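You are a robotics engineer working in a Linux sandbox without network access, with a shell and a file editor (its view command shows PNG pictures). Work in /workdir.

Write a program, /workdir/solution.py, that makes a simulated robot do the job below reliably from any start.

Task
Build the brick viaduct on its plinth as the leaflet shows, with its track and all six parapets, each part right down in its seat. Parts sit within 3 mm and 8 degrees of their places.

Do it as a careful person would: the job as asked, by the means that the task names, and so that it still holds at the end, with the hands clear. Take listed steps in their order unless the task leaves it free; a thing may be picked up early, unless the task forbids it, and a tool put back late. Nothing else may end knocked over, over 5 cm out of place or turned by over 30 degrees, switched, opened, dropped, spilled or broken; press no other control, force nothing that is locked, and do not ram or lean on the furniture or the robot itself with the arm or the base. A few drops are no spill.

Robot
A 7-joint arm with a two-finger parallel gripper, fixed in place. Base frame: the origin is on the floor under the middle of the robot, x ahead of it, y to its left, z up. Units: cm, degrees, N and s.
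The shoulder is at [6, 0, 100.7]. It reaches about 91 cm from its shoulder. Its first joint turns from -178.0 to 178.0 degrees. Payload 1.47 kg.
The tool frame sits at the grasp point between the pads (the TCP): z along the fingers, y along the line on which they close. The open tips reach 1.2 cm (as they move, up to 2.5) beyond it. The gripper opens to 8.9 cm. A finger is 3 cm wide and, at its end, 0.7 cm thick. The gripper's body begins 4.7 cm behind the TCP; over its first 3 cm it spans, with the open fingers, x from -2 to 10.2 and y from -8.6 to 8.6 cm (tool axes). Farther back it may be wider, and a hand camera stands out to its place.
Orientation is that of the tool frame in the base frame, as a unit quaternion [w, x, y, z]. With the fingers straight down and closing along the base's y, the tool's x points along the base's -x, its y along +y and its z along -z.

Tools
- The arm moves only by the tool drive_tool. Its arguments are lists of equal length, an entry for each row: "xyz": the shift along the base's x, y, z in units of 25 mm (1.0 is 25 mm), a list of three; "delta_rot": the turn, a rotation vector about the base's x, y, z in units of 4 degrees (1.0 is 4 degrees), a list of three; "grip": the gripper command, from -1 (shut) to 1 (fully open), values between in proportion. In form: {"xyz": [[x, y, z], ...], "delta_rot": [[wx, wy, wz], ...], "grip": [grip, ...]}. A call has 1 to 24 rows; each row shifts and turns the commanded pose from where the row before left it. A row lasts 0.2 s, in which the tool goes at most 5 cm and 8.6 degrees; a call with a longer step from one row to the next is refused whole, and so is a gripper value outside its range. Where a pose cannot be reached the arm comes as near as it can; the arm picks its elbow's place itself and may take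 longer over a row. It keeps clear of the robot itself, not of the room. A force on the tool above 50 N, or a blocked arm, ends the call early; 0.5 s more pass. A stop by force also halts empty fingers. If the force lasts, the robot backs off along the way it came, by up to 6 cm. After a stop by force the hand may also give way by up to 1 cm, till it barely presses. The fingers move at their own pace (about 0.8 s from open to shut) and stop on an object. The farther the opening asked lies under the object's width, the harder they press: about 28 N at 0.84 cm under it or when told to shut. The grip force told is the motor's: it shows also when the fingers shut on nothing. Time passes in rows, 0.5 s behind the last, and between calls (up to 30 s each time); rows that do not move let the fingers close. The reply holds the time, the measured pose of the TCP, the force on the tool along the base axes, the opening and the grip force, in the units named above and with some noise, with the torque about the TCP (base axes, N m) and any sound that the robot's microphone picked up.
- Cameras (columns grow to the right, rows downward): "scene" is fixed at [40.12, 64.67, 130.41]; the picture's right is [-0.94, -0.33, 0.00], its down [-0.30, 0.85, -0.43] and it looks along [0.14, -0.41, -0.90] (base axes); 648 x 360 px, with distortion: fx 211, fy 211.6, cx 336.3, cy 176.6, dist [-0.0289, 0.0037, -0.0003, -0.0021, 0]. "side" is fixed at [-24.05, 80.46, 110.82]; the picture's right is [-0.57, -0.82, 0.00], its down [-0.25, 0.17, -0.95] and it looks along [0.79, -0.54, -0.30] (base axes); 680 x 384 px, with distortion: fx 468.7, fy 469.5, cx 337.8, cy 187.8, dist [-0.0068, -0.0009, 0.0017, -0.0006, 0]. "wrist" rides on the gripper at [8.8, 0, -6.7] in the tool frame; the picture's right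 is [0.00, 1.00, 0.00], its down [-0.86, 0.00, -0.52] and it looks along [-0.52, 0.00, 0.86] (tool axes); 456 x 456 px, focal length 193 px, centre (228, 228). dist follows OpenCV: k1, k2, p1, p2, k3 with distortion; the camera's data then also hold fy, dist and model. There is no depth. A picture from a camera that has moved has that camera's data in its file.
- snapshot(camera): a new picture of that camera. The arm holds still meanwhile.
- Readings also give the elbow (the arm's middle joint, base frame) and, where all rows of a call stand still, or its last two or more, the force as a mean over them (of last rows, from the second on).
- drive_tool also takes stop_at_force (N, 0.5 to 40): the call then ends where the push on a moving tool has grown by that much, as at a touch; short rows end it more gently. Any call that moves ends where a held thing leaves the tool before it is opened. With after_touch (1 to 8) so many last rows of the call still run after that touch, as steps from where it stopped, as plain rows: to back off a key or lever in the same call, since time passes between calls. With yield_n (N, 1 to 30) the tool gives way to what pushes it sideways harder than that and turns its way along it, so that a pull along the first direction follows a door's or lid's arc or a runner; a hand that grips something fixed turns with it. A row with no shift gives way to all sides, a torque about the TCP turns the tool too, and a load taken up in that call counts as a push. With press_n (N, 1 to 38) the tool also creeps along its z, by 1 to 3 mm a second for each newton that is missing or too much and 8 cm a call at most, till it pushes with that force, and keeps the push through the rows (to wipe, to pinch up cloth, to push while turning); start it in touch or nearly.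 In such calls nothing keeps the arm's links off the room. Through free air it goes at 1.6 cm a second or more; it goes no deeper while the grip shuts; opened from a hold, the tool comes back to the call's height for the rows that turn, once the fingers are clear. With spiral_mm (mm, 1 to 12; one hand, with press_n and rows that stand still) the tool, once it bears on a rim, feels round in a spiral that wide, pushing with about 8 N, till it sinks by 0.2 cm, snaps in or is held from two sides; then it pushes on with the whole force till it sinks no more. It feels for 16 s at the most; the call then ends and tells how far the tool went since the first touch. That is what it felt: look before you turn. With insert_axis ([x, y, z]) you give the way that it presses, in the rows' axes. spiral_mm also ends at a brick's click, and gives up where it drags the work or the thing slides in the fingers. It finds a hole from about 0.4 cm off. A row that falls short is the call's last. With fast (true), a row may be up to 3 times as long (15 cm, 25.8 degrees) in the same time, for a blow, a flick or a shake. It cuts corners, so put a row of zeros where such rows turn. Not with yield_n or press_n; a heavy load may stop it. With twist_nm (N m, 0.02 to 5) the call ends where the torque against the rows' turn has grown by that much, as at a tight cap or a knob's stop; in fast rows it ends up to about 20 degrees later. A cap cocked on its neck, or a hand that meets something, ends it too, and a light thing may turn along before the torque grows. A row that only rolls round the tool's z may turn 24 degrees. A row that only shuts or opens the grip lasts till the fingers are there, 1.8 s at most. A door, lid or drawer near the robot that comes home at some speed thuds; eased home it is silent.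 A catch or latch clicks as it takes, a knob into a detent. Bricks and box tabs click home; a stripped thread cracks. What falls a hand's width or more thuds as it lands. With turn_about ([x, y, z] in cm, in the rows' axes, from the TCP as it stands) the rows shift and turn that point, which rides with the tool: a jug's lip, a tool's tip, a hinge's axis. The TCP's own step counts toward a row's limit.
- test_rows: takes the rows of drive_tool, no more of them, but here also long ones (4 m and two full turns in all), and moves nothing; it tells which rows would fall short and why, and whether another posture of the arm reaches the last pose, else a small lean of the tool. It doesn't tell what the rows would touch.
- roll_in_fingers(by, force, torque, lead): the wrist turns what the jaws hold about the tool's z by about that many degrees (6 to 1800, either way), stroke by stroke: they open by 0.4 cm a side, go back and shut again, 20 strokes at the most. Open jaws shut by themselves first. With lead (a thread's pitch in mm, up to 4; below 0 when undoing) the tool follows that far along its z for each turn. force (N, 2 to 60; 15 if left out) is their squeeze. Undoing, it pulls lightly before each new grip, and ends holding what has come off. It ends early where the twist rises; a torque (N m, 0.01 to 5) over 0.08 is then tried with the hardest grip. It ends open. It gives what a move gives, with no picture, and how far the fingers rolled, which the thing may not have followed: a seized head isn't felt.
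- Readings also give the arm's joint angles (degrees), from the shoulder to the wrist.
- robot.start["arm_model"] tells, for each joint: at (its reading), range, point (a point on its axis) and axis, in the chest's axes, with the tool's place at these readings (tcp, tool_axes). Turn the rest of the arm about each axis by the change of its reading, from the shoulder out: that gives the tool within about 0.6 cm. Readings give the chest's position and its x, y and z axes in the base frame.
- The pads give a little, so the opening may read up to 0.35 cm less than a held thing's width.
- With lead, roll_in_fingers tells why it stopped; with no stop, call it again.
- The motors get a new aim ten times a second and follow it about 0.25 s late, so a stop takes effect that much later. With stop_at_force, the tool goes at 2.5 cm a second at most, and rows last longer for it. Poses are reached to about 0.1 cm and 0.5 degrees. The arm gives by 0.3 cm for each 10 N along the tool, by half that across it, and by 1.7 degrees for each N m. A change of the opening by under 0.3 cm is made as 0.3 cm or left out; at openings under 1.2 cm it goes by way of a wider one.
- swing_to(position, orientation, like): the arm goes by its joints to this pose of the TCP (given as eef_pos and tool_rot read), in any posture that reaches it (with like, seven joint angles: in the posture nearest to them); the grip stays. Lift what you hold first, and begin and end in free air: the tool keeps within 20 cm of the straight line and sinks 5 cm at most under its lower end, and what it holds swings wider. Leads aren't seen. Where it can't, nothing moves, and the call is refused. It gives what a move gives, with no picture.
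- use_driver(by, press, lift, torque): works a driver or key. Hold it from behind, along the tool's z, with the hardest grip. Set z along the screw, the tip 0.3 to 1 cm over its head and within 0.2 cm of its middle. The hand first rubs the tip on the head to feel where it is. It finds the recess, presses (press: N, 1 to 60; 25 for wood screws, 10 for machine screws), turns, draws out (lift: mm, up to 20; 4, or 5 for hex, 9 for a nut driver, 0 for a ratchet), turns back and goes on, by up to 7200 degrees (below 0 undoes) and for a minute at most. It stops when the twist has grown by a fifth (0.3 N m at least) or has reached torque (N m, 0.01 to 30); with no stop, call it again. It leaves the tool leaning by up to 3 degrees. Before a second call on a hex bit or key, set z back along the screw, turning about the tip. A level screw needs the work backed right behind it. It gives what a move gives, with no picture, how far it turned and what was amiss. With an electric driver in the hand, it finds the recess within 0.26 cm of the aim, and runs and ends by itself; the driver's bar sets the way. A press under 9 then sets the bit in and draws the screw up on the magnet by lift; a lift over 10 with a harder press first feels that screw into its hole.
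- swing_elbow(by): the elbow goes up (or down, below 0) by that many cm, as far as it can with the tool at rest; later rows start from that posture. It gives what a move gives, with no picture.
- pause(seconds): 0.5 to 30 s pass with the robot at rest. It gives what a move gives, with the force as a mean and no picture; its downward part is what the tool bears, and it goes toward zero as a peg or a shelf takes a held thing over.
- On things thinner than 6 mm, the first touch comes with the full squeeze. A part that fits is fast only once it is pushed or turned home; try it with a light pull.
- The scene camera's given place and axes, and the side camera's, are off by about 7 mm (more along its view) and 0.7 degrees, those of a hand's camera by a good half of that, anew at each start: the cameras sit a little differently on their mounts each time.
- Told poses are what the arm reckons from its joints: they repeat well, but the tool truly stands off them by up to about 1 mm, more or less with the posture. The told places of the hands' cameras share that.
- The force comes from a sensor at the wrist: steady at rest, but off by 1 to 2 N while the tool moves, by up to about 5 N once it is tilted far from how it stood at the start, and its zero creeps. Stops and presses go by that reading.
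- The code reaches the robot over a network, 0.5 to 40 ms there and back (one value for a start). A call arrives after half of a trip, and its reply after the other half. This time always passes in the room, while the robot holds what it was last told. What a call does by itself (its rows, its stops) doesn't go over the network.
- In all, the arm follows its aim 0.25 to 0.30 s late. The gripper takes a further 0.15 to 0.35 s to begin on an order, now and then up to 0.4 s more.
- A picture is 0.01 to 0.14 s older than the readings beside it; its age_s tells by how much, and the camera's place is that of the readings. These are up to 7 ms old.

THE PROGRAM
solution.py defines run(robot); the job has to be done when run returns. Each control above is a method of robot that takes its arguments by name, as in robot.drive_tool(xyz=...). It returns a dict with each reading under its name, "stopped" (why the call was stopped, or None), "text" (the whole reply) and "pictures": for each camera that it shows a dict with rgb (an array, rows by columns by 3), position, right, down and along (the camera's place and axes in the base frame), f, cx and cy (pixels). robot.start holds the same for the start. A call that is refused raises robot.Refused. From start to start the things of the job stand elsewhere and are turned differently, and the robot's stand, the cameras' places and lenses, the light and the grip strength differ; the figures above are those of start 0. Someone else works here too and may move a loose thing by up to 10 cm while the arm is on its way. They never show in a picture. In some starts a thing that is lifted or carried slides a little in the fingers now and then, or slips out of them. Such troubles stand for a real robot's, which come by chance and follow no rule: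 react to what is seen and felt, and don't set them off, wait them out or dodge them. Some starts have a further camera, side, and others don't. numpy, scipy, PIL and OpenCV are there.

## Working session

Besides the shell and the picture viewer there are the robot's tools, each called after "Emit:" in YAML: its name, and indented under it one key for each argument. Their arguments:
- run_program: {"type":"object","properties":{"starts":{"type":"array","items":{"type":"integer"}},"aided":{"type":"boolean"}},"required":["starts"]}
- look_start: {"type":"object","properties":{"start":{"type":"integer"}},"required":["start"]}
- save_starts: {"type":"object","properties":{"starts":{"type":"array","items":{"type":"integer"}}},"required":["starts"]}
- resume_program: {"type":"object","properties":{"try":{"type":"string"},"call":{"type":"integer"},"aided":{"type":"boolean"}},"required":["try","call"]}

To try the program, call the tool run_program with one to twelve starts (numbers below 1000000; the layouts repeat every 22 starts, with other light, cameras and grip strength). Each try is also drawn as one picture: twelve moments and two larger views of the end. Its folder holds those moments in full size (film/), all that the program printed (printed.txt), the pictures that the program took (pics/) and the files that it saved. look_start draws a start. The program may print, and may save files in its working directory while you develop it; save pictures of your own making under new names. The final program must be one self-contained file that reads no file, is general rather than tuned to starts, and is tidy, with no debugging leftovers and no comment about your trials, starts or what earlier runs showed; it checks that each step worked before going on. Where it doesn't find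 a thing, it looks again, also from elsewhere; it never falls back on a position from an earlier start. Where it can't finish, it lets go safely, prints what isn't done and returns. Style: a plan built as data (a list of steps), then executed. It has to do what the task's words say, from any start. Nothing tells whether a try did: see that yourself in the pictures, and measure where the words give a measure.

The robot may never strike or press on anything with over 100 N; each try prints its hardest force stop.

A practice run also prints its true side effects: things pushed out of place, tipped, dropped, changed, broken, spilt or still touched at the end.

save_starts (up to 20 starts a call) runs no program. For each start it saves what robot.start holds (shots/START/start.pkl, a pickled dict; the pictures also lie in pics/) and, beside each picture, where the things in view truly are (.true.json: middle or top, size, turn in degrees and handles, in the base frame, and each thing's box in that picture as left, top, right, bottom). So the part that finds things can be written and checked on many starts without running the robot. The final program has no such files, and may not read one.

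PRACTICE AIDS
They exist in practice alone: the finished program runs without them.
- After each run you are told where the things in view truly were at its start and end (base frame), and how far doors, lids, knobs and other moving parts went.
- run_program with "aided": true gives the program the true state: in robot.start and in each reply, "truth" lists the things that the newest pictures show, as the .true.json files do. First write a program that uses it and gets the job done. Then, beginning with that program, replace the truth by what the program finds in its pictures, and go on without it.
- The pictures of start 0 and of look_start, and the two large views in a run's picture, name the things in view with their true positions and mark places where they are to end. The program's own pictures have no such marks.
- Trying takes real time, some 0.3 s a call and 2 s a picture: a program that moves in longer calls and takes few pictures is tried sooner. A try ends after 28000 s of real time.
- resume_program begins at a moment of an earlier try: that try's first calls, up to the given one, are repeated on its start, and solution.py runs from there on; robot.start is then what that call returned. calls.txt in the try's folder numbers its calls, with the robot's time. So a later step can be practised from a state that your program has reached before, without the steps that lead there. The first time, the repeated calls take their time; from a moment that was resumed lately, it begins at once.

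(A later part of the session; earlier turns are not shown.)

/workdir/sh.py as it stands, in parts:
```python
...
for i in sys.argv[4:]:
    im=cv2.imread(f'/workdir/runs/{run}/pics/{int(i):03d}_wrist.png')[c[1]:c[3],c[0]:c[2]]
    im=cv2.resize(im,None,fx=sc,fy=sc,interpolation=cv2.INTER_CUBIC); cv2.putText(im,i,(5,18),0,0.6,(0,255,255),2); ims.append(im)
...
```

Emit:
run_program:
  starts: [434,435,436,437,438,439]

```text
start 434: the program ran to its end; ended at 1144 s after 730 calls; force stops 0; side effects: none; picture: runs/041_start434/film.png
truly, at the start (base frame, cm): viaduct abutment middle [22.6, 63.6, 81.6], turned -45.0 degrees; viaduct pier middle [17.3, 54.5, 80.6], turned -1.0 degrees; viaduct track middle [28.3, 26.9, 76.3], turned -45.0 degrees; viaduct abutment middle [28.3, 58.0, 81.6], turned -45.0 degrees; viaduct pier middle [25.2, 48.6, 80.6], turned -171.0 degrees; viaduct track middle [40.3, 14.8, 76.3], turned -45.0 degrees; viaduct arch middle [67.9, 18.4, 77.6], turned -45.0 degrees; deck slab middle [0.4, 49.0, 75.6], turned -110.0 degrees; parapet wall middle [51.3, 1.7, 76.4], turned -45.0 degrees; parapet wall middle [59.7, -6.6, 76.4], turned -45.0 degrees; viaduct arch middle [81.1, 8.3, 77.0], turned -158.0 degrees; deck slab middle [13.8, 43.5, 75.8], turned 45.0 degrees; parapet wall middle [61.9, 13.4, 76.0], turned 3.0 degrees; parapet wall middle [62.5, -3.8, 76.4], turned -45.0 degrees; viaduct arch middle [72.4, -0.4, 77.0], turned -71.0 degrees; deck slab middle [20.8, 39.2, 75.8], turned -137.0 degrees
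truly, at the end (base frame, cm): viaduct abutment middle [55.5, 21.6, 83.0], turned 135.0 degrees; viaduct pier middle [42.1, 35.0, 82.0], turned -45.0 degrees; viaduct track middle [50.1, 27.0, 88.5], turned -45.0 degrees; viaduct abutment middle [35.0, 42.1, 83.0], turned -45.0 degrees; viaduct pier middle [48.4, 28.6, 82.0], turned 135.0 degrees; viaduct track middle [40.5, 36.7, 88.5], turned -45.0 degrees; viaduct arch middle [39.0, 38.2, 85.2], turned -45.0 degrees; deck slab middle [51.7, 25.5, 87.8], turned -45.0 degrees; parapet wall middle [53.3, 27.1, 88.8], turned -45.0 degrees; parapet wall middle [46.9, 33.5, 88.8], turned -45.0 degrees; viaduct arch middle [51.6, 25.5, 85.2], turned 135.0 degrees; deck slab middle [39.0, 38.3, 87.8], turned 135.0 degrees; parapet wall middle [37.4, 36.6, 88.8], turned -45.0 degrees; parapet wall middle [50.1, 23.9, 88.8], turned 135.0 degrees; viaduct arch middle [45.3, 31.9, 85.2], turned -45.0 degrees; deck slab middle [45.3, 31.9, 87.8], turned 135.0 degrees
the abutment has left the fingers
the track has left the fingers
the parapet has left the fingers
the parapet has left the fingers
the viaduct is built

start 435: the program ran to its end; ended at 1609 s after 1029 calls; force stops 1, the hardest at 50 N; side effects: none; picture: runs/041_start435/film.png
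truly, at the start (base frame, cm): viaduct abutment middle [25.0, 62.3, 81.6], turned -143.0 degrees; viaduct pier middle [23.6, 54.3, 80.6], turned 37.0 degrees; viaduct track middle [31.8, 23.3, 76.3], turned -45.0 degrees; viaduct abutment middle [31.5, 45.8, 81.6], turned -97.0 degrees; viaduct pier middle [19.1, 50.6, 80.6], turned -29.0 degrees; viaduct track middle [43.8, 11.3, 76.3], turned -45.0 degrees; viaduct arch middle [71.4, 14.8, 77.6], turned -45.0 degrees; deck slab middle [6.7, 43.9, 75.8], turned -33.0 degrees; parapet wall middle [71.9, -0.5, 76.2], turned 48.0 degrees; parapet wall middle [63.2, -10.2, 76.4], turned -45.0 degrees; viaduct arch middle [86.3, 3.9, 77.0], turned -51.0 degrees; deck slab middle [14.3, 36.1, 75.8], turned -147.0 degrees; parapet wall middle [57.7, 1.0, 76.4], turned -45.0 degrees; parapet wall middle [66.0, -7.4, 76.4], turned -45.0 degrees; viaduct arch middle [78.9, -4.9, 77.0], turned 159.0 degrees; deck slab middle [23.3, 33.9, 75.8], turned 45.0 degrees
truly, at the end (base frame, cm): viaduct abutment middle [59.0, 18.0, 83.0], turned 135.0 degrees; viaduct pier middle [45.6, 31.5, 82.0], turned -45.0 degrees; viaduct track middle [53.6, 23.5, 88.5], turned 135.0 degrees; viaduct abutment middle [38.5, 38.5, 83.0], turned -45.0 degrees; viaduct pier middle [52.0, 25.1, 82.0], turned -45.0 degrees; viaduct track middle [44.0, 33.1, 88.5], turned -45.0 degrees; viaduct arch middle [42.4, 34.7, 85.2], turned -45.0 degrees; deck slab middle [48.8, 28.3, 87.8], turned -45.0 degrees; parapet wall middle [47.2, 26.8, 88.8], turned 135.0 degrees; parapet wall middle [56.7, 23.5, 88.8], turned -45.0 degrees; viaduct arch middle [55.2, 21.9, 85.2], turned 135.0 degrees; deck slab middle [42.4, 34.7, 87.8], turned 135.0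 degrees; parapet wall middle [50.4, 29.9, 88.8], turned -45.0 degrees; parapet wall middle [44.0, 36.2, 88.8], turned -45.0 degrees; viaduct arch middle [48.9, 28.3, 85.2], turned 135.0 degrees; deck slab middle [55.2, 21.9, 87.8], turned -45.0 degrees
the pier has left the fingers
the deck has left the fingers
the track has left the fingers
the parapet has left the fingers
the viaduct is built

start 436: the program ran to its end; ended at 1043 s after 656 calls; force stops 0; side effects: none; picture: runs/041_start436/film.png
truly, at the start (base frame, cm): viaduct abutment middle [14.6, 50.9, 81.6], turned 47.0 degrees; viaduct pier middle [20.7, 52.7, 80.6], turned 43.0 degrees; viaduct track middle [21.2, 33.9, 76.3], turned -45.0 degrees; viaduct abutment middle [21.2, 65.1, 81.6], turned -45.0 degrees; viaduct pier middle [2.0, 59.3, 80.6], turned -153.0 degrees; viaduct track middle [33.2, 21.9, 76.3], turned -45.0 degrees; viaduct arch middle [60.8, 25.5, 77.6], turned -45.0 degrees; deck slab middle [-4.7, 55.5, 75.8], turned -35.0 degrees; parapet wall middle [44.3, 8.8, 76.4], turned -45.0 degrees; parapet wall middle [63.9, 10.8, 76.0], turned -141.0 degrees; viaduct arch middle [68.9, 17.3, 77.6], turned -45.0 degrees; deck slab middle [12.0, 61.7, 75.8], turned 32.0 degrees; parapet wall middle [70.1, 4.5, 74.3], turned 17.0 degrees; parapet wall middle [55.4, 3.3, 76.4], turned -45.0 degrees; viaduct arch middle [51.5, 15.8, 77.6], turned -144.0 degrees; deck slab middle [9.1, 40.4, 75.8], turned 59.0 degrees
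truly, at the end (base frame, cm): viaduct abutment middle [48.4, 28.6, 83.0], turned 135.0 degrees; viaduct pier middle [41.4, 35.7, 82.0], turned -45.0 degrees; viaduct track middle [33.4, 43.7, 88.5], turned -45.0 degrees; viaduct abutment middle [28.0, 49.2, 83.0], turned -45.0 degrees; viaduct pier middle [35.0, 42.1, 82.0], turned 135.0 degrees; viaduct track middle [43.0, 34.0, 88.5], turned -46.0 degrees; viaduct arch middle [31.8, 45.3, 85.2], turned -45.0 degrees; deck slab middle [38.2, 38.9, 87.8], turned -45.0 degrees; parapet wall middle [46.2, 34.0, 88.8], turned -46.0 degrees; parapet wall middle [36.7, 37.2, 88.8], turned 135.0 degrees; viaduct arch middle [38.2, 38.9, 85.2], turned -45.0 degrees; deck slab middle [44.5, 32.5, 87.8], turned -46.0 degrees; parapet wall middle [42.9, 30.8, 88.8], turned -46.0 degrees; parapet wall middle [39.9, 40.5, 88.8], turned -45.0 degrees; viaduct arch middle [44.6, 32.5, 85.2], turned -45.0 degrees; deck slab middle [31.8, 45.3, 87.8], turned 135.0 degrees
the arch has left the fingers
the parapet has left the fingers
the viaduct is built

start 437: the program ran to its end; ended at 1204 s after 730 calls; force stops 0; side effects: none; picture: runs/041_start437/film.png
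truly, at the start (base frame, cm): viaduct abutment middle [29.4, 57.8, 81.6], turned -103.0 degrees; viaduct pier middle [15.4, 51.8, 79.4], turned -26.0 degrees; viaduct track middle [42.4, 26.9, 76.3], turned -45.0 degrees; viaduct abutment middle [42.1, 58.6, 81.6], turned 55.0 degrees; viaduct pier middle [39.4, 50.7, 80.6], turned 135.0 degrees; viaduct track middle [54.4, 14.8, 76.3], turned -45.0 degrees; viaduct arch middle [82.0, 18.4, 77.6], turned -45.0 degrees; deck slab middle [21.9, 49.5, 75.8], turned 45.0 degrees; parapet wall middle [89.6, -3.1, 74.9], turned 99.0 degrees; parapet wall middle [73.8, -6.6, 76.4], turned -45.0 degrees; viaduct arch middle [89.5, 7.5, 77.6], turned 90.0 degrees; deck slab middle [27.9, 43.5, 75.8], turned 45.0 degrees; parapet wall middle [68.3, 4.5, 76.4], turned -45.0 degrees; parapet wall middle [76.7, -3.8, 76.4], turned -45.0 degrees; viaduct arch middle [74.2, 12.9, 77.6], turned 5.0 degrees; deck slab middle [34.4, 36.6, 75.8], turned 70.0 degrees
truly, at the end (base frame, cm): viaduct abutment middle [49.2, 42.1, 83.0], turned -45.0 degrees; viaduct pier middle [62.6, 28.6, 82.0], turned -45.0 degrees; viaduct track middle [64.3, 27.1, 88.5], turned -45.0 degrees; viaduct abutment middle [69.7, 21.6, 83.0], turned 135.0 degrees; viaduct pier middle [56.3, 35.0, 82.0], turned 135.0 degrees; viaduct track middle [54.7, 36.7, 88.5], turned -45.0 degrees; viaduct arch middle [59.5, 31.8, 85.2], turned -45.0 degrees; deck slab middle [53.1, 38.3, 87.8], turned 135.0 degrees; parapet wall middle [64.3, 23.9, 88.8], turned 135.0 degrees; parapet wall middle [61.1, 33.4, 88.8], turned -45.0 degrees; viaduct arch middle [65.8, 25.5, 85.2], turned 135.0 degrees; deck slab middle [65.9, 25.5, 87.8], turned 135.0 degrees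; parapet wall middle [54.7, 39.9, 88.8], turned -45.0 degrees; parapet wall middle [51.5, 36.7, 88.8], turned -45.0 degrees; viaduct arch middle [53.1, 38.2, 85.2], turned -45.0 degrees; deck slab middle [59.5, 31.8, 87.8], turned 135.0 degrees
the viaduct is built

start 438: the program ran to its end; ended at 1051 s after 664 calls; force stops 0; side effects: none; picture: runs/041_start438/film.png
truly, at the start (base frame, cm): viaduct abutment middle [26.2, 60.1, 81.6], turned -45.0 degrees; viaduct pier middle [13.3, 45.3, 80.6], turned -39.0 degrees; viaduct track middle [31.8, 23.3, 76.3], turned -45.0 degrees; viaduct abutment middle [6.7, 45.8, 81.6], turned -31.0 degrees; viaduct pier middle [9.8, 53.4, 79.4], turned -66.0 degrees; viaduct track middle [43.8, 11.3, 76.3], turned -45.0 degrees; viaduct arch middle [71.4, 14.8, 77.6], turned -45.0 degrees; deck slab middle [27.3, 44.5, 75.8], turned 107.0 degrees; parapet wall middle [72.8, -13.6, 74.8], turned -107.0 degrees; parapet wall middle [63.2, -10.2, 76.4], turned -45.0 degrees; viaduct arch middle [87.1, 5.4, 76.4], turned 75.0 degrees; deck slab middle [17.3, 40.0, 75.8], turned 45.0 degrees; parapet wall middle [57.7, 1.0, 76.4], turned -45.0 degrees; parapet wall middle [68.0, -6.3, 76.0], turned 126.0 degrees; viaduct arch middle [69.7, 4.6, 77.6], turned -45.0 degrees; deck slab middle [22.1, 32.2, 75.8], turned 51.0 degrees
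truly, at the end (base frame, cm): viaduct abutment middle [38.5, 38.6, 83.0], turned -45.0 degrees; viaduct pier middle [45.6, 31.5, 82.0], turned -45.0 degrees; viaduct track middle [53.6, 23.4, 88.5], turned -45.0 degrees; viaduct abutment middle [59.0, 18.0, 83.0], turned 135.0 degrees; viaduct pier middle [52.0, 25.1, 82.0], turned -45.0 degrees; viaduct track middle [44.0, 33.1, 88.5], turned -45.0 degrees; viaduct arch middle [42.4, 34.7, 85.2], turned -45.0 degrees; deck slab middle [48.8, 28.3, 87.8], turned 135.0 degrees; parapet wall middle [40.9, 33.1, 88.8], turned -45.0 degrees; parapet wall middle [44.1, 36.4, 88.8], turned -45.0 degrees; viaduct arch middle [55.2, 21.9, 85.2], turned 135.0 degrees; deck slab middle [42.5, 34.7, 87.8], turned 135.0 degrees; parapet wall middle [56.8, 23.5, 88.8], turned -45.0 degrees; parapet wall middle [53.6, 20.3, 88.8], turned 135.0 degrees; viaduct arch middle [48.8, 28.4, 85.2], turned 135.0 degrees; deck slab middle [55.1, 21.9, 87.8], turned 135.0 degrees
the arch is not where it was
the arch has left the fingers
the arch has left the fingers
the viaduct is built

start 439: the program ran to its end; ended at 927 s after 582 calls; force stops 0; side effects: none; picture: runs/041_start439/film.png
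truly, at the start (base frame, cm): viaduct abutment middle [61.0, 39.0, 81.6], turned -90.0 degrees; viaduct pier middle [62.7, 24.3, 80.6], turned 5.0 degrees; viaduct track middle [39.0, 9.0, 76.3], turned -90.0 degrees; viaduct abutment middle [54.1, 27.1, 81.6], turned -173.0 degrees; viaduct pier middle [54.9, 21.4, 80.6], turned -98.0 degrees; viaduct track middle [39.0, -8.0, 76.3], turned -90.0 degrees; viaduct arch middle [57.1, -23.1, 77.6], turned 21.0 degrees; deck slab middle [34.8, 44.8, 75.5], turned -56.0 degrees; parapet wall middle [37.5, -25.1, 76.4], turned -90.0 degrees; parapet wall middle [37.5, -36.9, 76.4], turned -90.0 degrees; viaduct arch middle [42.2, -45.7, 76.4], turned -11.0 degrees; deck slab middle [38.3, 32.7, 75.8], turned -104.0 degrees; parapet wall middle [41.5, -25.1, 76.4], turned -90.0 degrees; parapet wall middle [41.5, -36.9, 76.4], turned -90.0 degrees; viaduct arch middle [53.8, -34.2, 77.6], turned 123.0 degrees; deck slab middle [40.5, 22.5, 75.8], turned 0.0 degrees
truly, at the end (base frame, cm): viaduct abutment middle [54.5, 15.0, 83.0], turned -90.0 degrees; viaduct pier middle [54.5, -3.9, 82.0], turned 90.0 degrees; viaduct track middle [54.6, 7.3, 88.5], turned -90.0 degrees; viaduct abutment middle [54.5, -14.0, 83.0], turned 90.0 degrees; viaduct pier middle [54.5, 5.1, 82.0], turned -90.0 degrees; viaduct track middle [54.6, -6.3, 88.5], turned -90.0 degrees; viaduct arch middle [54.6, -8.5, 85.2], turned 90.0 degrees; deck slab middle [54.6, 0.5, 87.8], turned -90.0 degrees; parapet wall middle [56.9, -8.5, 88.8], turned -90.0 degrees; parapet wall middle [56.9, 0.5, 88.8], turned -90.0 degrees; viaduct arch middle [54.6, 0.5, 85.2], turned -90.0 degrees; deck slab middle [54.6, 9.6, 87.8], turned -90.0 degrees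; parapet wall middle [52.4, 0.5, 88.8], turned -90.0 degrees; parapet wall middle [52.4, 9.5, 88.8], turned -90.0 degrees; viaduct arch middle [54.6, 9.5, 85.2], turned 90.0 degrees; deck slab middle [54.6, -8.5, 87.8], turned -90.0 degrees
the viaduct is built
```

```bash
cd /workdir; ls runs/041_start435 runs/041_start435/film | head -40; grep -n -i "force\b.*stop\|stopped" runs/041_start435/calls.txt | head -5 | cut -c1-250; sed -n 1,4p runs/041_start435/calls.txt | cut -c1-300; cat runs/041_start435/printed.txt; cat meas.py | head -40
```

```text
runs/041_start435:
calls.txt
film
film.png
pics
printed.txt
solution.py

runs/041_start435/film:
00_0s.png
01_53s.png
02_116s.png
03_183s.png
04_258s.png
05_396s.png
06_543s.png
07_795s.png
08_934s.png
09_1153s.png
10_1348s.png
11_1609s.png
1 4.1 s swing_to
2 4.1 s snapshot
3 6.0 s swing_to
4 6.0 s snapshot
the pier has left the fingers
the deck has left the fingers
the track has left the fingers
the parapet has left the fingers
the viaduct is built
import pickle,cv2,numpy as np,itertools
from kin import *
from scipy.optimize import least_squares
L=pickle.load(open('runs/006_start14/log.pkl','rb'))
def T(R=np.eye(3),p=(0,0,0)):
    M=np.eye(4);M[:3,:3]=R;M[:3,3]=p;return M
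def T6(v): return T(rod(np.radians(v[3:])),v[:3])
def ap(M,P): return P@M[:3,:3].T+M[:3,3]
inv=np.linalg.inv
MOUNT=T(CAM_R,[8.72,0,-6.75])
class V:
    def __init__(s,p,r):
        s.rgb=p['rgb']; s.f=p['f']
        R=Rot.from_matrix(np.column_stack([p['right'],p['down'],p['along']])).as_matrix()
        s.told=T(R,p['position']); s.img=np.sqrt(cv2.GaussianBlur(s.rgb.astype(np.float32),(0,0),.6)+8)
        m=np.zeros((456,456),np.uint8)
        pl=np.array([[126,260],[146,260],[156,298],[125,355],[100,375],[0,375],[0,360],[50,325],[85,325]])
        cv2.fillPoly(m,[pl,np.array([[456-x-6,y] for x,y in pl])],1); m[368:]=1
        s.mask=cv2.dilate(m,np.ones((9,9)))
Vs={i:V(p,r) for i,(n,c,p,r) in enumerate(L) if c=='wrist'}
def proj(C,f,P):
    Q=ap(inv(C),P); return Q[:,:2]/Q[:,2:]*f+227.5,Q[:,2]
def inside(B,P): return ((P[:,None]>B[None,:,0])&(P[:,None]<B[None,:,1])).all(2)
def topo(B,mats,step=.3):
    out=[]
    for b in range(len(B)):
        for a in range(3):
            n=max(1,int(round((B[b,1,a]-B[b,0,a])/step)))
            for c in itertools.product((0,1),(0,1)):
                for t in (np.arange(n)+.5)/n:
                    w=list(c); w.insert(a,t); out.append([b,a]+w)
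    o=np.array(out); b=o[:,0].astype(int); a=o[:,1].astype(int); w=o[:,2:]
    P=B[b,0]+(B[b,1]-B[b,0])*w
    I=np.eye(3); e1=I[(a+1)%3]; e2=I[(a+2)%3]; occ=[];off=np.zeros_like(P)
    for s1,s2 in((1,1),(1,-1),(-1,-1),(-1,1)):
        d=s1*e1+s2*e2; ins=inside(B,P+.004*d); m=np.where(ins.any(1),np.array(mats)[ins.argmax(1)],0); occ.append(m); off+=d*(m==0)[:,None]
    occ=np.array(occ).T; n=(occ>0).sum(1)
    two=(n==2)&(np.where(occ>0,occ,99).min(1)!=occ.max(1))
    k=(n==1)|(n==3)|two
    off/=np.linalg.norm(off,axis=1,keepdims=True)+1e-9
```

View /workdir/runs/041_start435/film.png

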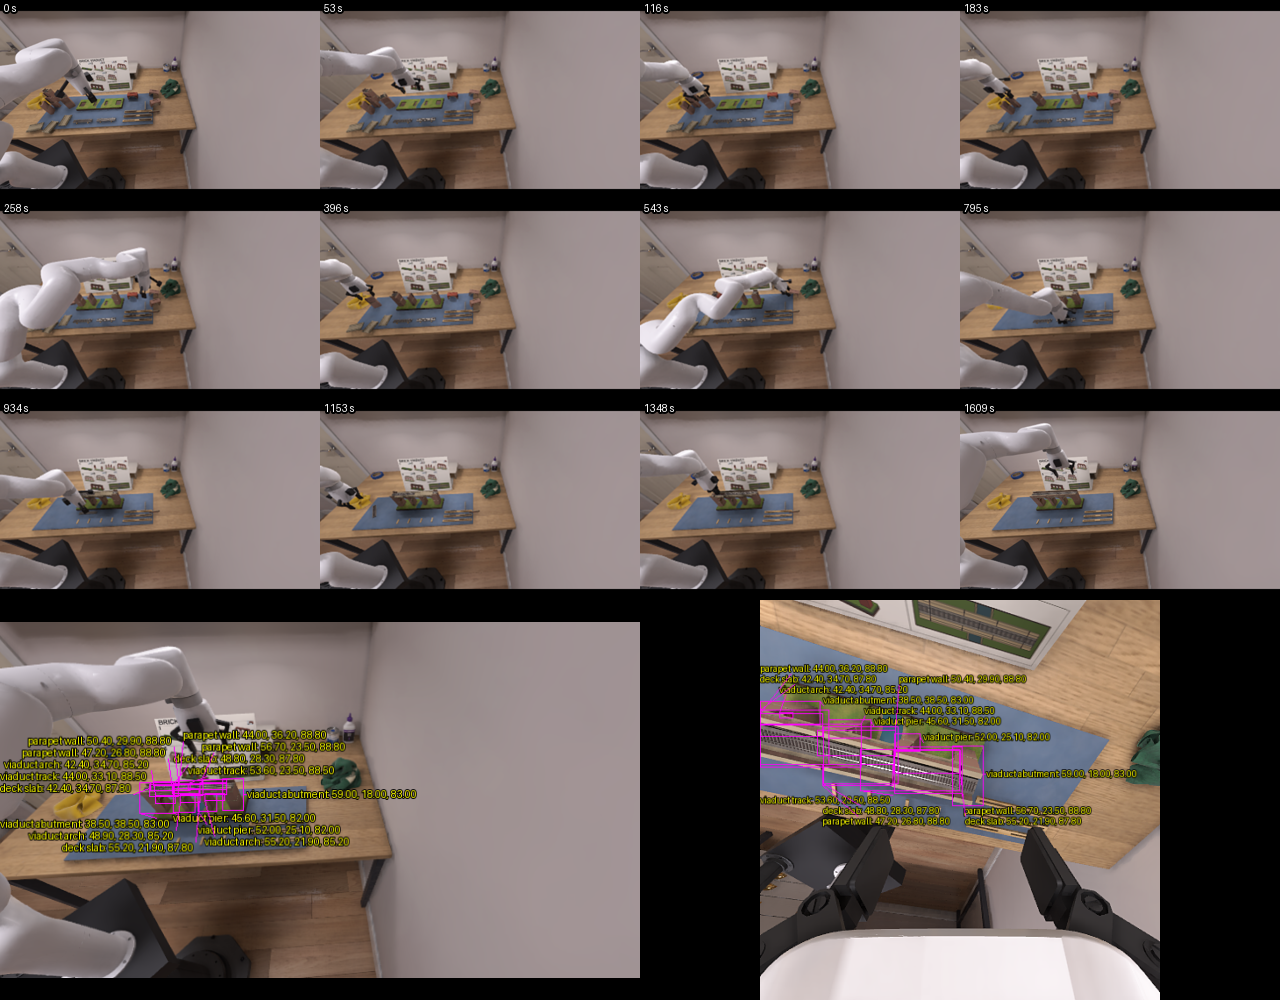

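```bash
cd /workdir && cut -d' ' -f4- runs/041_start435/calls.txt | sort | uniq -c | sort -rn | head; ls runs/041_start435/pics | sed -n '1,12p'; cat runs/041_start435/pics/$(ls runs/041_start435/pics | grep json | sed -n 30p); echo; ls runs/041_start435/pics | grep png | tr '\n' ' ' | sed 's/_wrist.png//g'
```

```text
    631 drive_tool
    203 snapshot
    189 swing_to
000_scene.json
000_scene.png
000_side.json
000_side.png
000_wrist.json
000_wrist.png
002_wrist.json
002_wrist.png
005_wrist.json
005_wrist.png
007_wrist.json
007_wrist.png
{"position": [80.55, -16.18, 93.58], "right": [-0.6405, -0.768, 0.0018], "down": [-0.6568, 0.5489, 0.5171], "along": [-0.3981, 0.33, -0.8559], "f": 192.7, "cx": 228.0, "cy": 228.0, "age_s": 0.033}
000_scene.png 000_side.png 000 002 005 007 010 012 014 027 029 031 034 036 038 041 043 045 050 053 055 057 060 065 075 082 094 1005 1007 1009 1011 1015 1021 1027 1036 1038 103 1040 1042 1046 1055 1061 1075 1077 1079 1081 1084 1086 1088 1090 110 122 132 138 150 161 164 166 168 172 175 177 179 181 183 185 188 191 193 196 198 200 202 224 226 229 231 234 240 248 259 261 263 265 269 279 286 296 305 311 322 324 326 328 332 341 347 358 362 364 366 370 377 386 396 398 400 402 406 414 421 431 440 446 455 464 470 479 490 492 494 496 499 507 513 518 523 529 539 551 557 569 584 588 592 594 613 615 618 620 636 640 643 645 662 664 666 668 672 677 681 685 702 705 707 709 711 715 717 721 726 734 739 748 750 752 754 758 764 771 780 782 784 786 789 799 805 819 827 833 845 853 859 872 880 886 898 907 912 917 923 935 937 939 941 944 952 958 963 968 974 986 988 990 992 995 
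```

```bash
cd /workdir && cat > chk.py <<'E'
"""end errors against the ideal places: paste 'truly, at the end' lines in a file; the frame is the plinth's, from the tracks' stands at the start"""
import re,sys,numpy as np
IDEAL={'viaduct abutment':[(-14.5,0,83.0),(14.5,0,83.0)],'viaduct pier':[(-4.5,0,82),(4.5,0,82)],'viaduct arch':[(x,0,85.2) for x in (-9,0,9)],'deck slab':[(x,0,87.8) for x in (-9,0,9)],'viaduct track':[(-6.75,0,88.5),(6.75,0,88.5)],'parapet wall':[(x,y,88.8) for x in (-9,0,9) for y in (-2.3,2.3)]}
for line in open(sys.argv[1]):
    s,rest=line.split(':',1)
    P=[(n.strip(),np.array(eval(p)),float(t)) for n,p,t in re.findall(r'([a-z ]+) middle (\[[^\]]*\]), turned (-?[\d.]+)',rest)]
    legs=[p for n,p,t in P if n in('viaduct abutment','viaduct pier')]; o=np.mean(legs,0); a=np.radians(round(next(t for n,p,t in P if n=='viaduct pier')/45)*45)
    R=np.array([[np.cos(a),np.sin(a)],[-np.sin(a),np.cos(a)]]); E=[]
    for n,p,t in P:
        q=np.r_[R@(p-o)[:2],p[2]]; E.append((min(np.linalg.norm(q-i) for i in IDEAL[n]),abs((t-np.degrees(a)+90)%180-90),n))
    print(s,len(P),'parts; worst %.2f cm (%s), %.0f deg'%(max(E)[0],max(E)[2],max(e[1] for e in E)))
E
cat > e041.txt <<'E'
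434: viaduct abutment middle [55.5, 21.6, 83.0], turned 135.0 degrees; viaduct pier middle [42.1, 35.0, 82.0], turned -45.0 degrees; viaduct track middle [50.1, 27.0, 88.5], turned -45.0 degrees; viaduct abutment middle [35.0, 42.1, 83.0], turned -45.0 degrees; viaduct pier middle [48.4, 28.6, 82.0], turned 135.0 degrees; viaduct track middle [40.5, 36.7, 88.5], turned -45.0 degrees; viaduct arch middle [39.0, 38.2, 85.2], turned -45.0 degrees; deck slab middle [51.7, 25.5, 87.8], turned -45.0 degrees; parapet wall middle [53.3, 27.1, 88.8], turned -45.0 degrees; parapet wall middle [46.9, 33.5, 88.8], turned -45.0 degrees; viaduct arch middle [51.6, 25.5, 85.2], turned 135.0 degrees; deck slab middle [39.0, 38.3, 87.8], turned 135.0 degrees; parapet wall middle [37.4, 36.6, 88.8], turned -45.0 degrees; parapet wall middle [50.1, 23.9, 88.8], turned 135.0 degrees; viaduct arch middle [45.3, 31.9, 85.2], turned -45.0 degrees; deck slab middle [45.3, 31.9, 87.8], turned 135.0 degrees
435: viaduct abutment middle [59.0, 18.0, 83.0], turned 135.0 degrees; viaduct pier middle [45.6, 31.5, 82.0], turned -45.0 degrees; viaduct track middle [53.6, 23.5, 88.5], turned 135.0 degrees; viaduct abutment middle [38.5, 38.5, 83.0], turned -45.0 degrees; viaduct pier middle [52.0, 25.1, 82.0], turned -45.0 degrees; viaduct track middle [44.0, 33.1, 88.5], turned -45.0 degrees; viaduct arch middle [42.4, 34.7, 85.2], turned -45.0 degrees; deck slab middle [48.8, 28.3, 87.8], turned -45.0 degrees; parapet wall middle [47.2, 26.8, 88.8], turned 135.0 degrees; parapet wall middle [56.7, 23.5, 88.8], turned -45.0 degrees; viaduct arch middle [55.2, 21.9, 85.2], turned 135.0 degrees; deck slab middle [42.4, 34.7, 87.8], turned 135.0 degrees; parapet wall middle [50.4, 29.9, 88.8], turned -45.0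 degrees; parapet wall middle [44.0, 36.2, 88.8], turned -45.0 degrees; viaduct arch middle [48.9, 28.3, 85.2], turned 135.0 degrees; deck slab middle [55.2, 21.9, 87.8], turned -45.0 degrees
436: viaduct abutment middle [48.4, 28.6, 83.0], turned 135.0 degrees; viaduct pier middle [41.4, 35.7, 82.0], turned -45.0 degrees; viaduct track middle [33.4, 43.7, 88.5], turned -45.0 degrees; viaduct abutment middle [28.0, 49.2, 83.0], turned -45.0 degrees; viaduct pier middle [35.0, 42.1, 82.0], turned 135.0 degrees; viaduct track middle [43.0, 34.0, 88.5], turned -46.0 degrees; viaduct arch middle [31.8, 45.3, 85.2], turned -45.0 degrees; deck slab middle [38.2, 38.9, 87.8], turned -45.0 degrees; parapet wall middle [46.2, 34.0, 88.8], turned -46.0 degrees; parapet wall middle [36.7, 37.2, 88.8], turned 135.0 degrees; viaduct arch middle [38.2, 38.9, 85.2], turned -45.0 degrees; deck slab middle [44.5, 32.5, 87.8], turned -46.0 degrees; parapet wall middle [42.9, 30.8, 88.8], turned -46.0 degrees; parapet wall middle [39.9, 40.5, 88.8], turned -45.0 degrees; viaduct arch middle [44.6, 32.5, 85.2], turned -45.0 degrees; deck slab middle [31.8, 45.3, 87.8], turned 135.0 degrees
437: viaduct abutment middle [49.2, 42.1, 83.0], turned -45.0 degrees; viaduct pier middle [62.6, 28.6, 82.0], turned -45.0 degrees; viaduct track middle [64.3, 27.1, 88.5], turned -45.0 degrees; viaduct abutment middle [69.7, 21.6, 83.0], turned 135.0 degrees; viaduct pier middle [56.3, 35.0, 82.0], turned 135.0 degrees; viaduct track middle [54.7, 36.7, 88.5], turned -45.0 degrees; viaduct arch middle [59.5, 31.8, 85.2], turned -45.0 degrees; deck slab middle [53.1, 38.3, 87.8], turned 135.0 degrees; parapet wall middle [64.3, 23.9, 88.8], turned 135.0 degrees; parapet wall middle [61.1, 33.4, 88.8], turned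 -45.0 degrees; viaduct arch middle [65.8, 25.5, 85.2], turned 135.0 degrees; deck slab middle [65.9, 25.5, 87.8], turned 135.0 degrees; parapet wall middle [54.7, 39.9, 88.8], turned -45.0 degrees; parapet wall middle [51.5, 36.7, 88.8], turned -45.0 degrees; viaduct arch middle [53.1, 38.2, 85.2], turned -45.0 degrees; deck slab middle [59.5, 31.8, 87.8], turned 135.0 degrees
438: viaduct abutment middle [38.5, 38.6, 83.0], turned -45.0 degrees; viaduct pier middle [45.6, 31.5, 82.0], turned -45.0 degrees; viaduct track middle [53.6, 23.4, 88.5], turned -45.0 degrees; viaduct abutment middle [59.0, 18.0, 83.0], turned 135.0 degrees; viaduct pier middle [52.0, 25.1, 82.0], turned -45.0 degrees; viaduct track middle [44.0, 33.1, 88.5], turned -45.0 degrees; viaduct arch middle [42.4, 34.7, 85.2], turned -45.0 degrees; deck slab middle [48.8, 28.3, 87.8], turned 135.0 degrees; parapet wall middle [40.9, 33.1, 88.8], turned -45.0 degrees; parapet wall middle [44.1, 36.4, 88.8], turned -45.0 degrees; viaduct arch middle [55.2, 21.9, 85.2], turned 135.0 degrees; deck slab middle [42.5, 34.7, 87.8], turned 135.0 degrees; parapet wall middle [56.8, 23.5, 88.8], turned -45.0 degrees; parapet wall middle [53.6, 20.3, 88.8], turned 135.0 degrees; viaduct arch middle [48.8, 28.4, 85.2], turned 135.0 degrees; deck slab middle [55.1, 21.9, 87.8], turned 135.0 degrees
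439: viaduct abutment middle [54.5, 15.0, 83.0], turned -90.0 degrees; viaduct pier middle [54.5, -3.9, 82.0], turned 90.0 degrees; viaduct track middle [54.6, 7.3, 88.5], turned -90.0 degrees; viaduct abutment middle [54.5, -14.0, 83.0], turned 90.0 degrees; viaduct pier middle [54.5, 5.1, 82.0], turned -90.0 degrees; viaduct track middle [54.6, -6.3, 88.5], turned -90.0 degrees; viaduct arch middle [54.6, -8.5, 85.2], turned 90.0 degrees; deck slab middle [54.6, 0.5, 87.8], turned -90.0 degrees; parapet wall middle [56.9, -8.5, 88.8], turned -90.0 degrees; parapet wall middle [56.9, 0.5, 88.8], turned -90.0 degrees; viaduct arch middle [54.6, 0.5, 85.2], turned -90.0 degrees; deck slab middle [54.6, 9.6, 87.8], turned -90.0 degrees; parapet wall middle [52.4, 0.5, 88.8], turned -90.0 degrees; parapet wall middle [52.4, 9.5, 88.8], turned -90.0 degrees; viaduct arch middle [54.6, 9.5, 85.2], turned 90.0 degrees; deck slab middle [54.6, -8.5, 87.8], turned -90.0 degrees
E
python chk.py e041.txt
```

```text
434 16 parts; worst 0.16 cm (deck slab), 0 deg
435 16 parts; worst 0.16 cm (parapet wall), 0 deg
436 16 parts; worst 0.16 cm (parapet wall), 1 deg
437 16 parts; worst 0.14 cm (parapet wall), 0 deg
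438 16 parts; worst 0.14 cm (viaduct track), 0 deg
439 16 parts; worst 0.21 cm (parapet wall), 0 deg
```

```bash
cd /workdir && cat > sheet.py <<'E'
import sys,cv2,numpy as np
run=sys.argv[1]; ims=[]
for i in sys.argv[2:]:
    im=cv2.resize(cv2.imread(f'runs/{run}/pics/{int(i):03d}_wrist.png'),(300,300),interpolation=cv2.INTER_AREA); cv2.putText(im,i,(5,18),0,0.6,(0,255,255),2); ims.append(im)
while len(ims)%5: ims.append(0*ims[0])
cv2.imwrite('v/m.png',np.vstack([np.hstack(ims[i:i+5]) for i in range(0,len(ims),5)]))
E
python sheet.py 041_start435 161 202 224 229 234 240 248 259 584 588 592 613 618 636 640 662 666 672 677 681; awk '$1>=148 && $1<=162 || $1>=200 && $1<=225 || $1>=569 && $1<=662 {printf "%s:%s%s ", $1, substr($4,1,2), sprintf("%.1f",$2-t)} {t=$2}' runs/041_start435/calls.txt
```

```text
148:sw1.1 149:sn0.0 150:sw3.2 151:sn0.0 152:sw2.0 153:sn0.0 154:sw1.9 155:sn0.0 156:sw3.3 157:sn0.1 158:sw2.7 159:sn0.0 160:sw1.7 161:dr0.9 162:sn0.0 200:sw2.1 201:sn0.0 202:dr0.8 203:dr2.5 204:dr2.1 205:dr1.3 206:dr1.1 207:sn0.0 208:dr1.7 209:sw1.9 210:sw2.1 211:dr0.7 212:dr2.9 213:sn0.1 214:dr1.0 215:dr1.5 216:dr2.9 217:dr1.1 218:dr1.5 219:dr1.2 220:dr1.4 221:sw2.6 222:dr1.5 223:sn0.1 224:sw3.5 225:sn0.0 569:dr1.8 570:dr2.7 571:dr2.7 572:dr0.7 573:dr1.7 574:dr1.8 575:dr1.7 576:dr0.9 577:dr1.2 578:dr1.7 579:dr1.0 580:sw1.7 581:dr1.3 582:sn0.0 583:dr1.2 584:sw1.5 585:dr1.0 586:sn0.0 587:sw3.3 588:sn0.0 589:sw1.3 590:sn0.0 591:dr4.1 592:dr1.0 593:sw2.3 594:dr2.7 595:dr2.7 596:dr2.8 597:dr0.7 598:dr1.7 599:dr1.8 600:dr1.7 601:dr1.1 602:dr0.9 603:dr1.8 604:dr1.9 605:sw1.7 606:dr1.2 607:sn0.0 608:sw1.6 609:sn0.0 610:sw3.0 611:sn0.0 612:sw1.5 613:sn0.0 614:dr1.9 615:sw3.5 616:dr1.2 617:sn0.0 618:dr1.2 619:sw3.2 620:dr1.0 621:sn0.0 622:dr1.2 623:sw3.4 624:dr1.3 625:sn0.1 626:dr2.2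 627:sw7.2 628:dr1.1 629:sn0.0 630:dr4.0 631:dr1.0 632:sw5.5 633:dr2.7 634:dr2.7 635:dr2.6 636:dr0.8 637:dr1.7 638:dr1.8 639:dr1.8 640:dr1.7 641:dr1.0 642:dr1.5 643:dr1.0 644:sw1.9 645:dr0.7 646:sn0.0 647:sw6.8 648:sn0.0 649:sw5.4 650:sn0.0 651:sw1.8 652:sn0.0 653:sw4.1 654:sn0.0 655:dr1.7 656:sw3.2 657:dr1.1 658:sn0.0 659:sw2.2 660:sn0.1 661:dr1.1 662:sw1.7 
```

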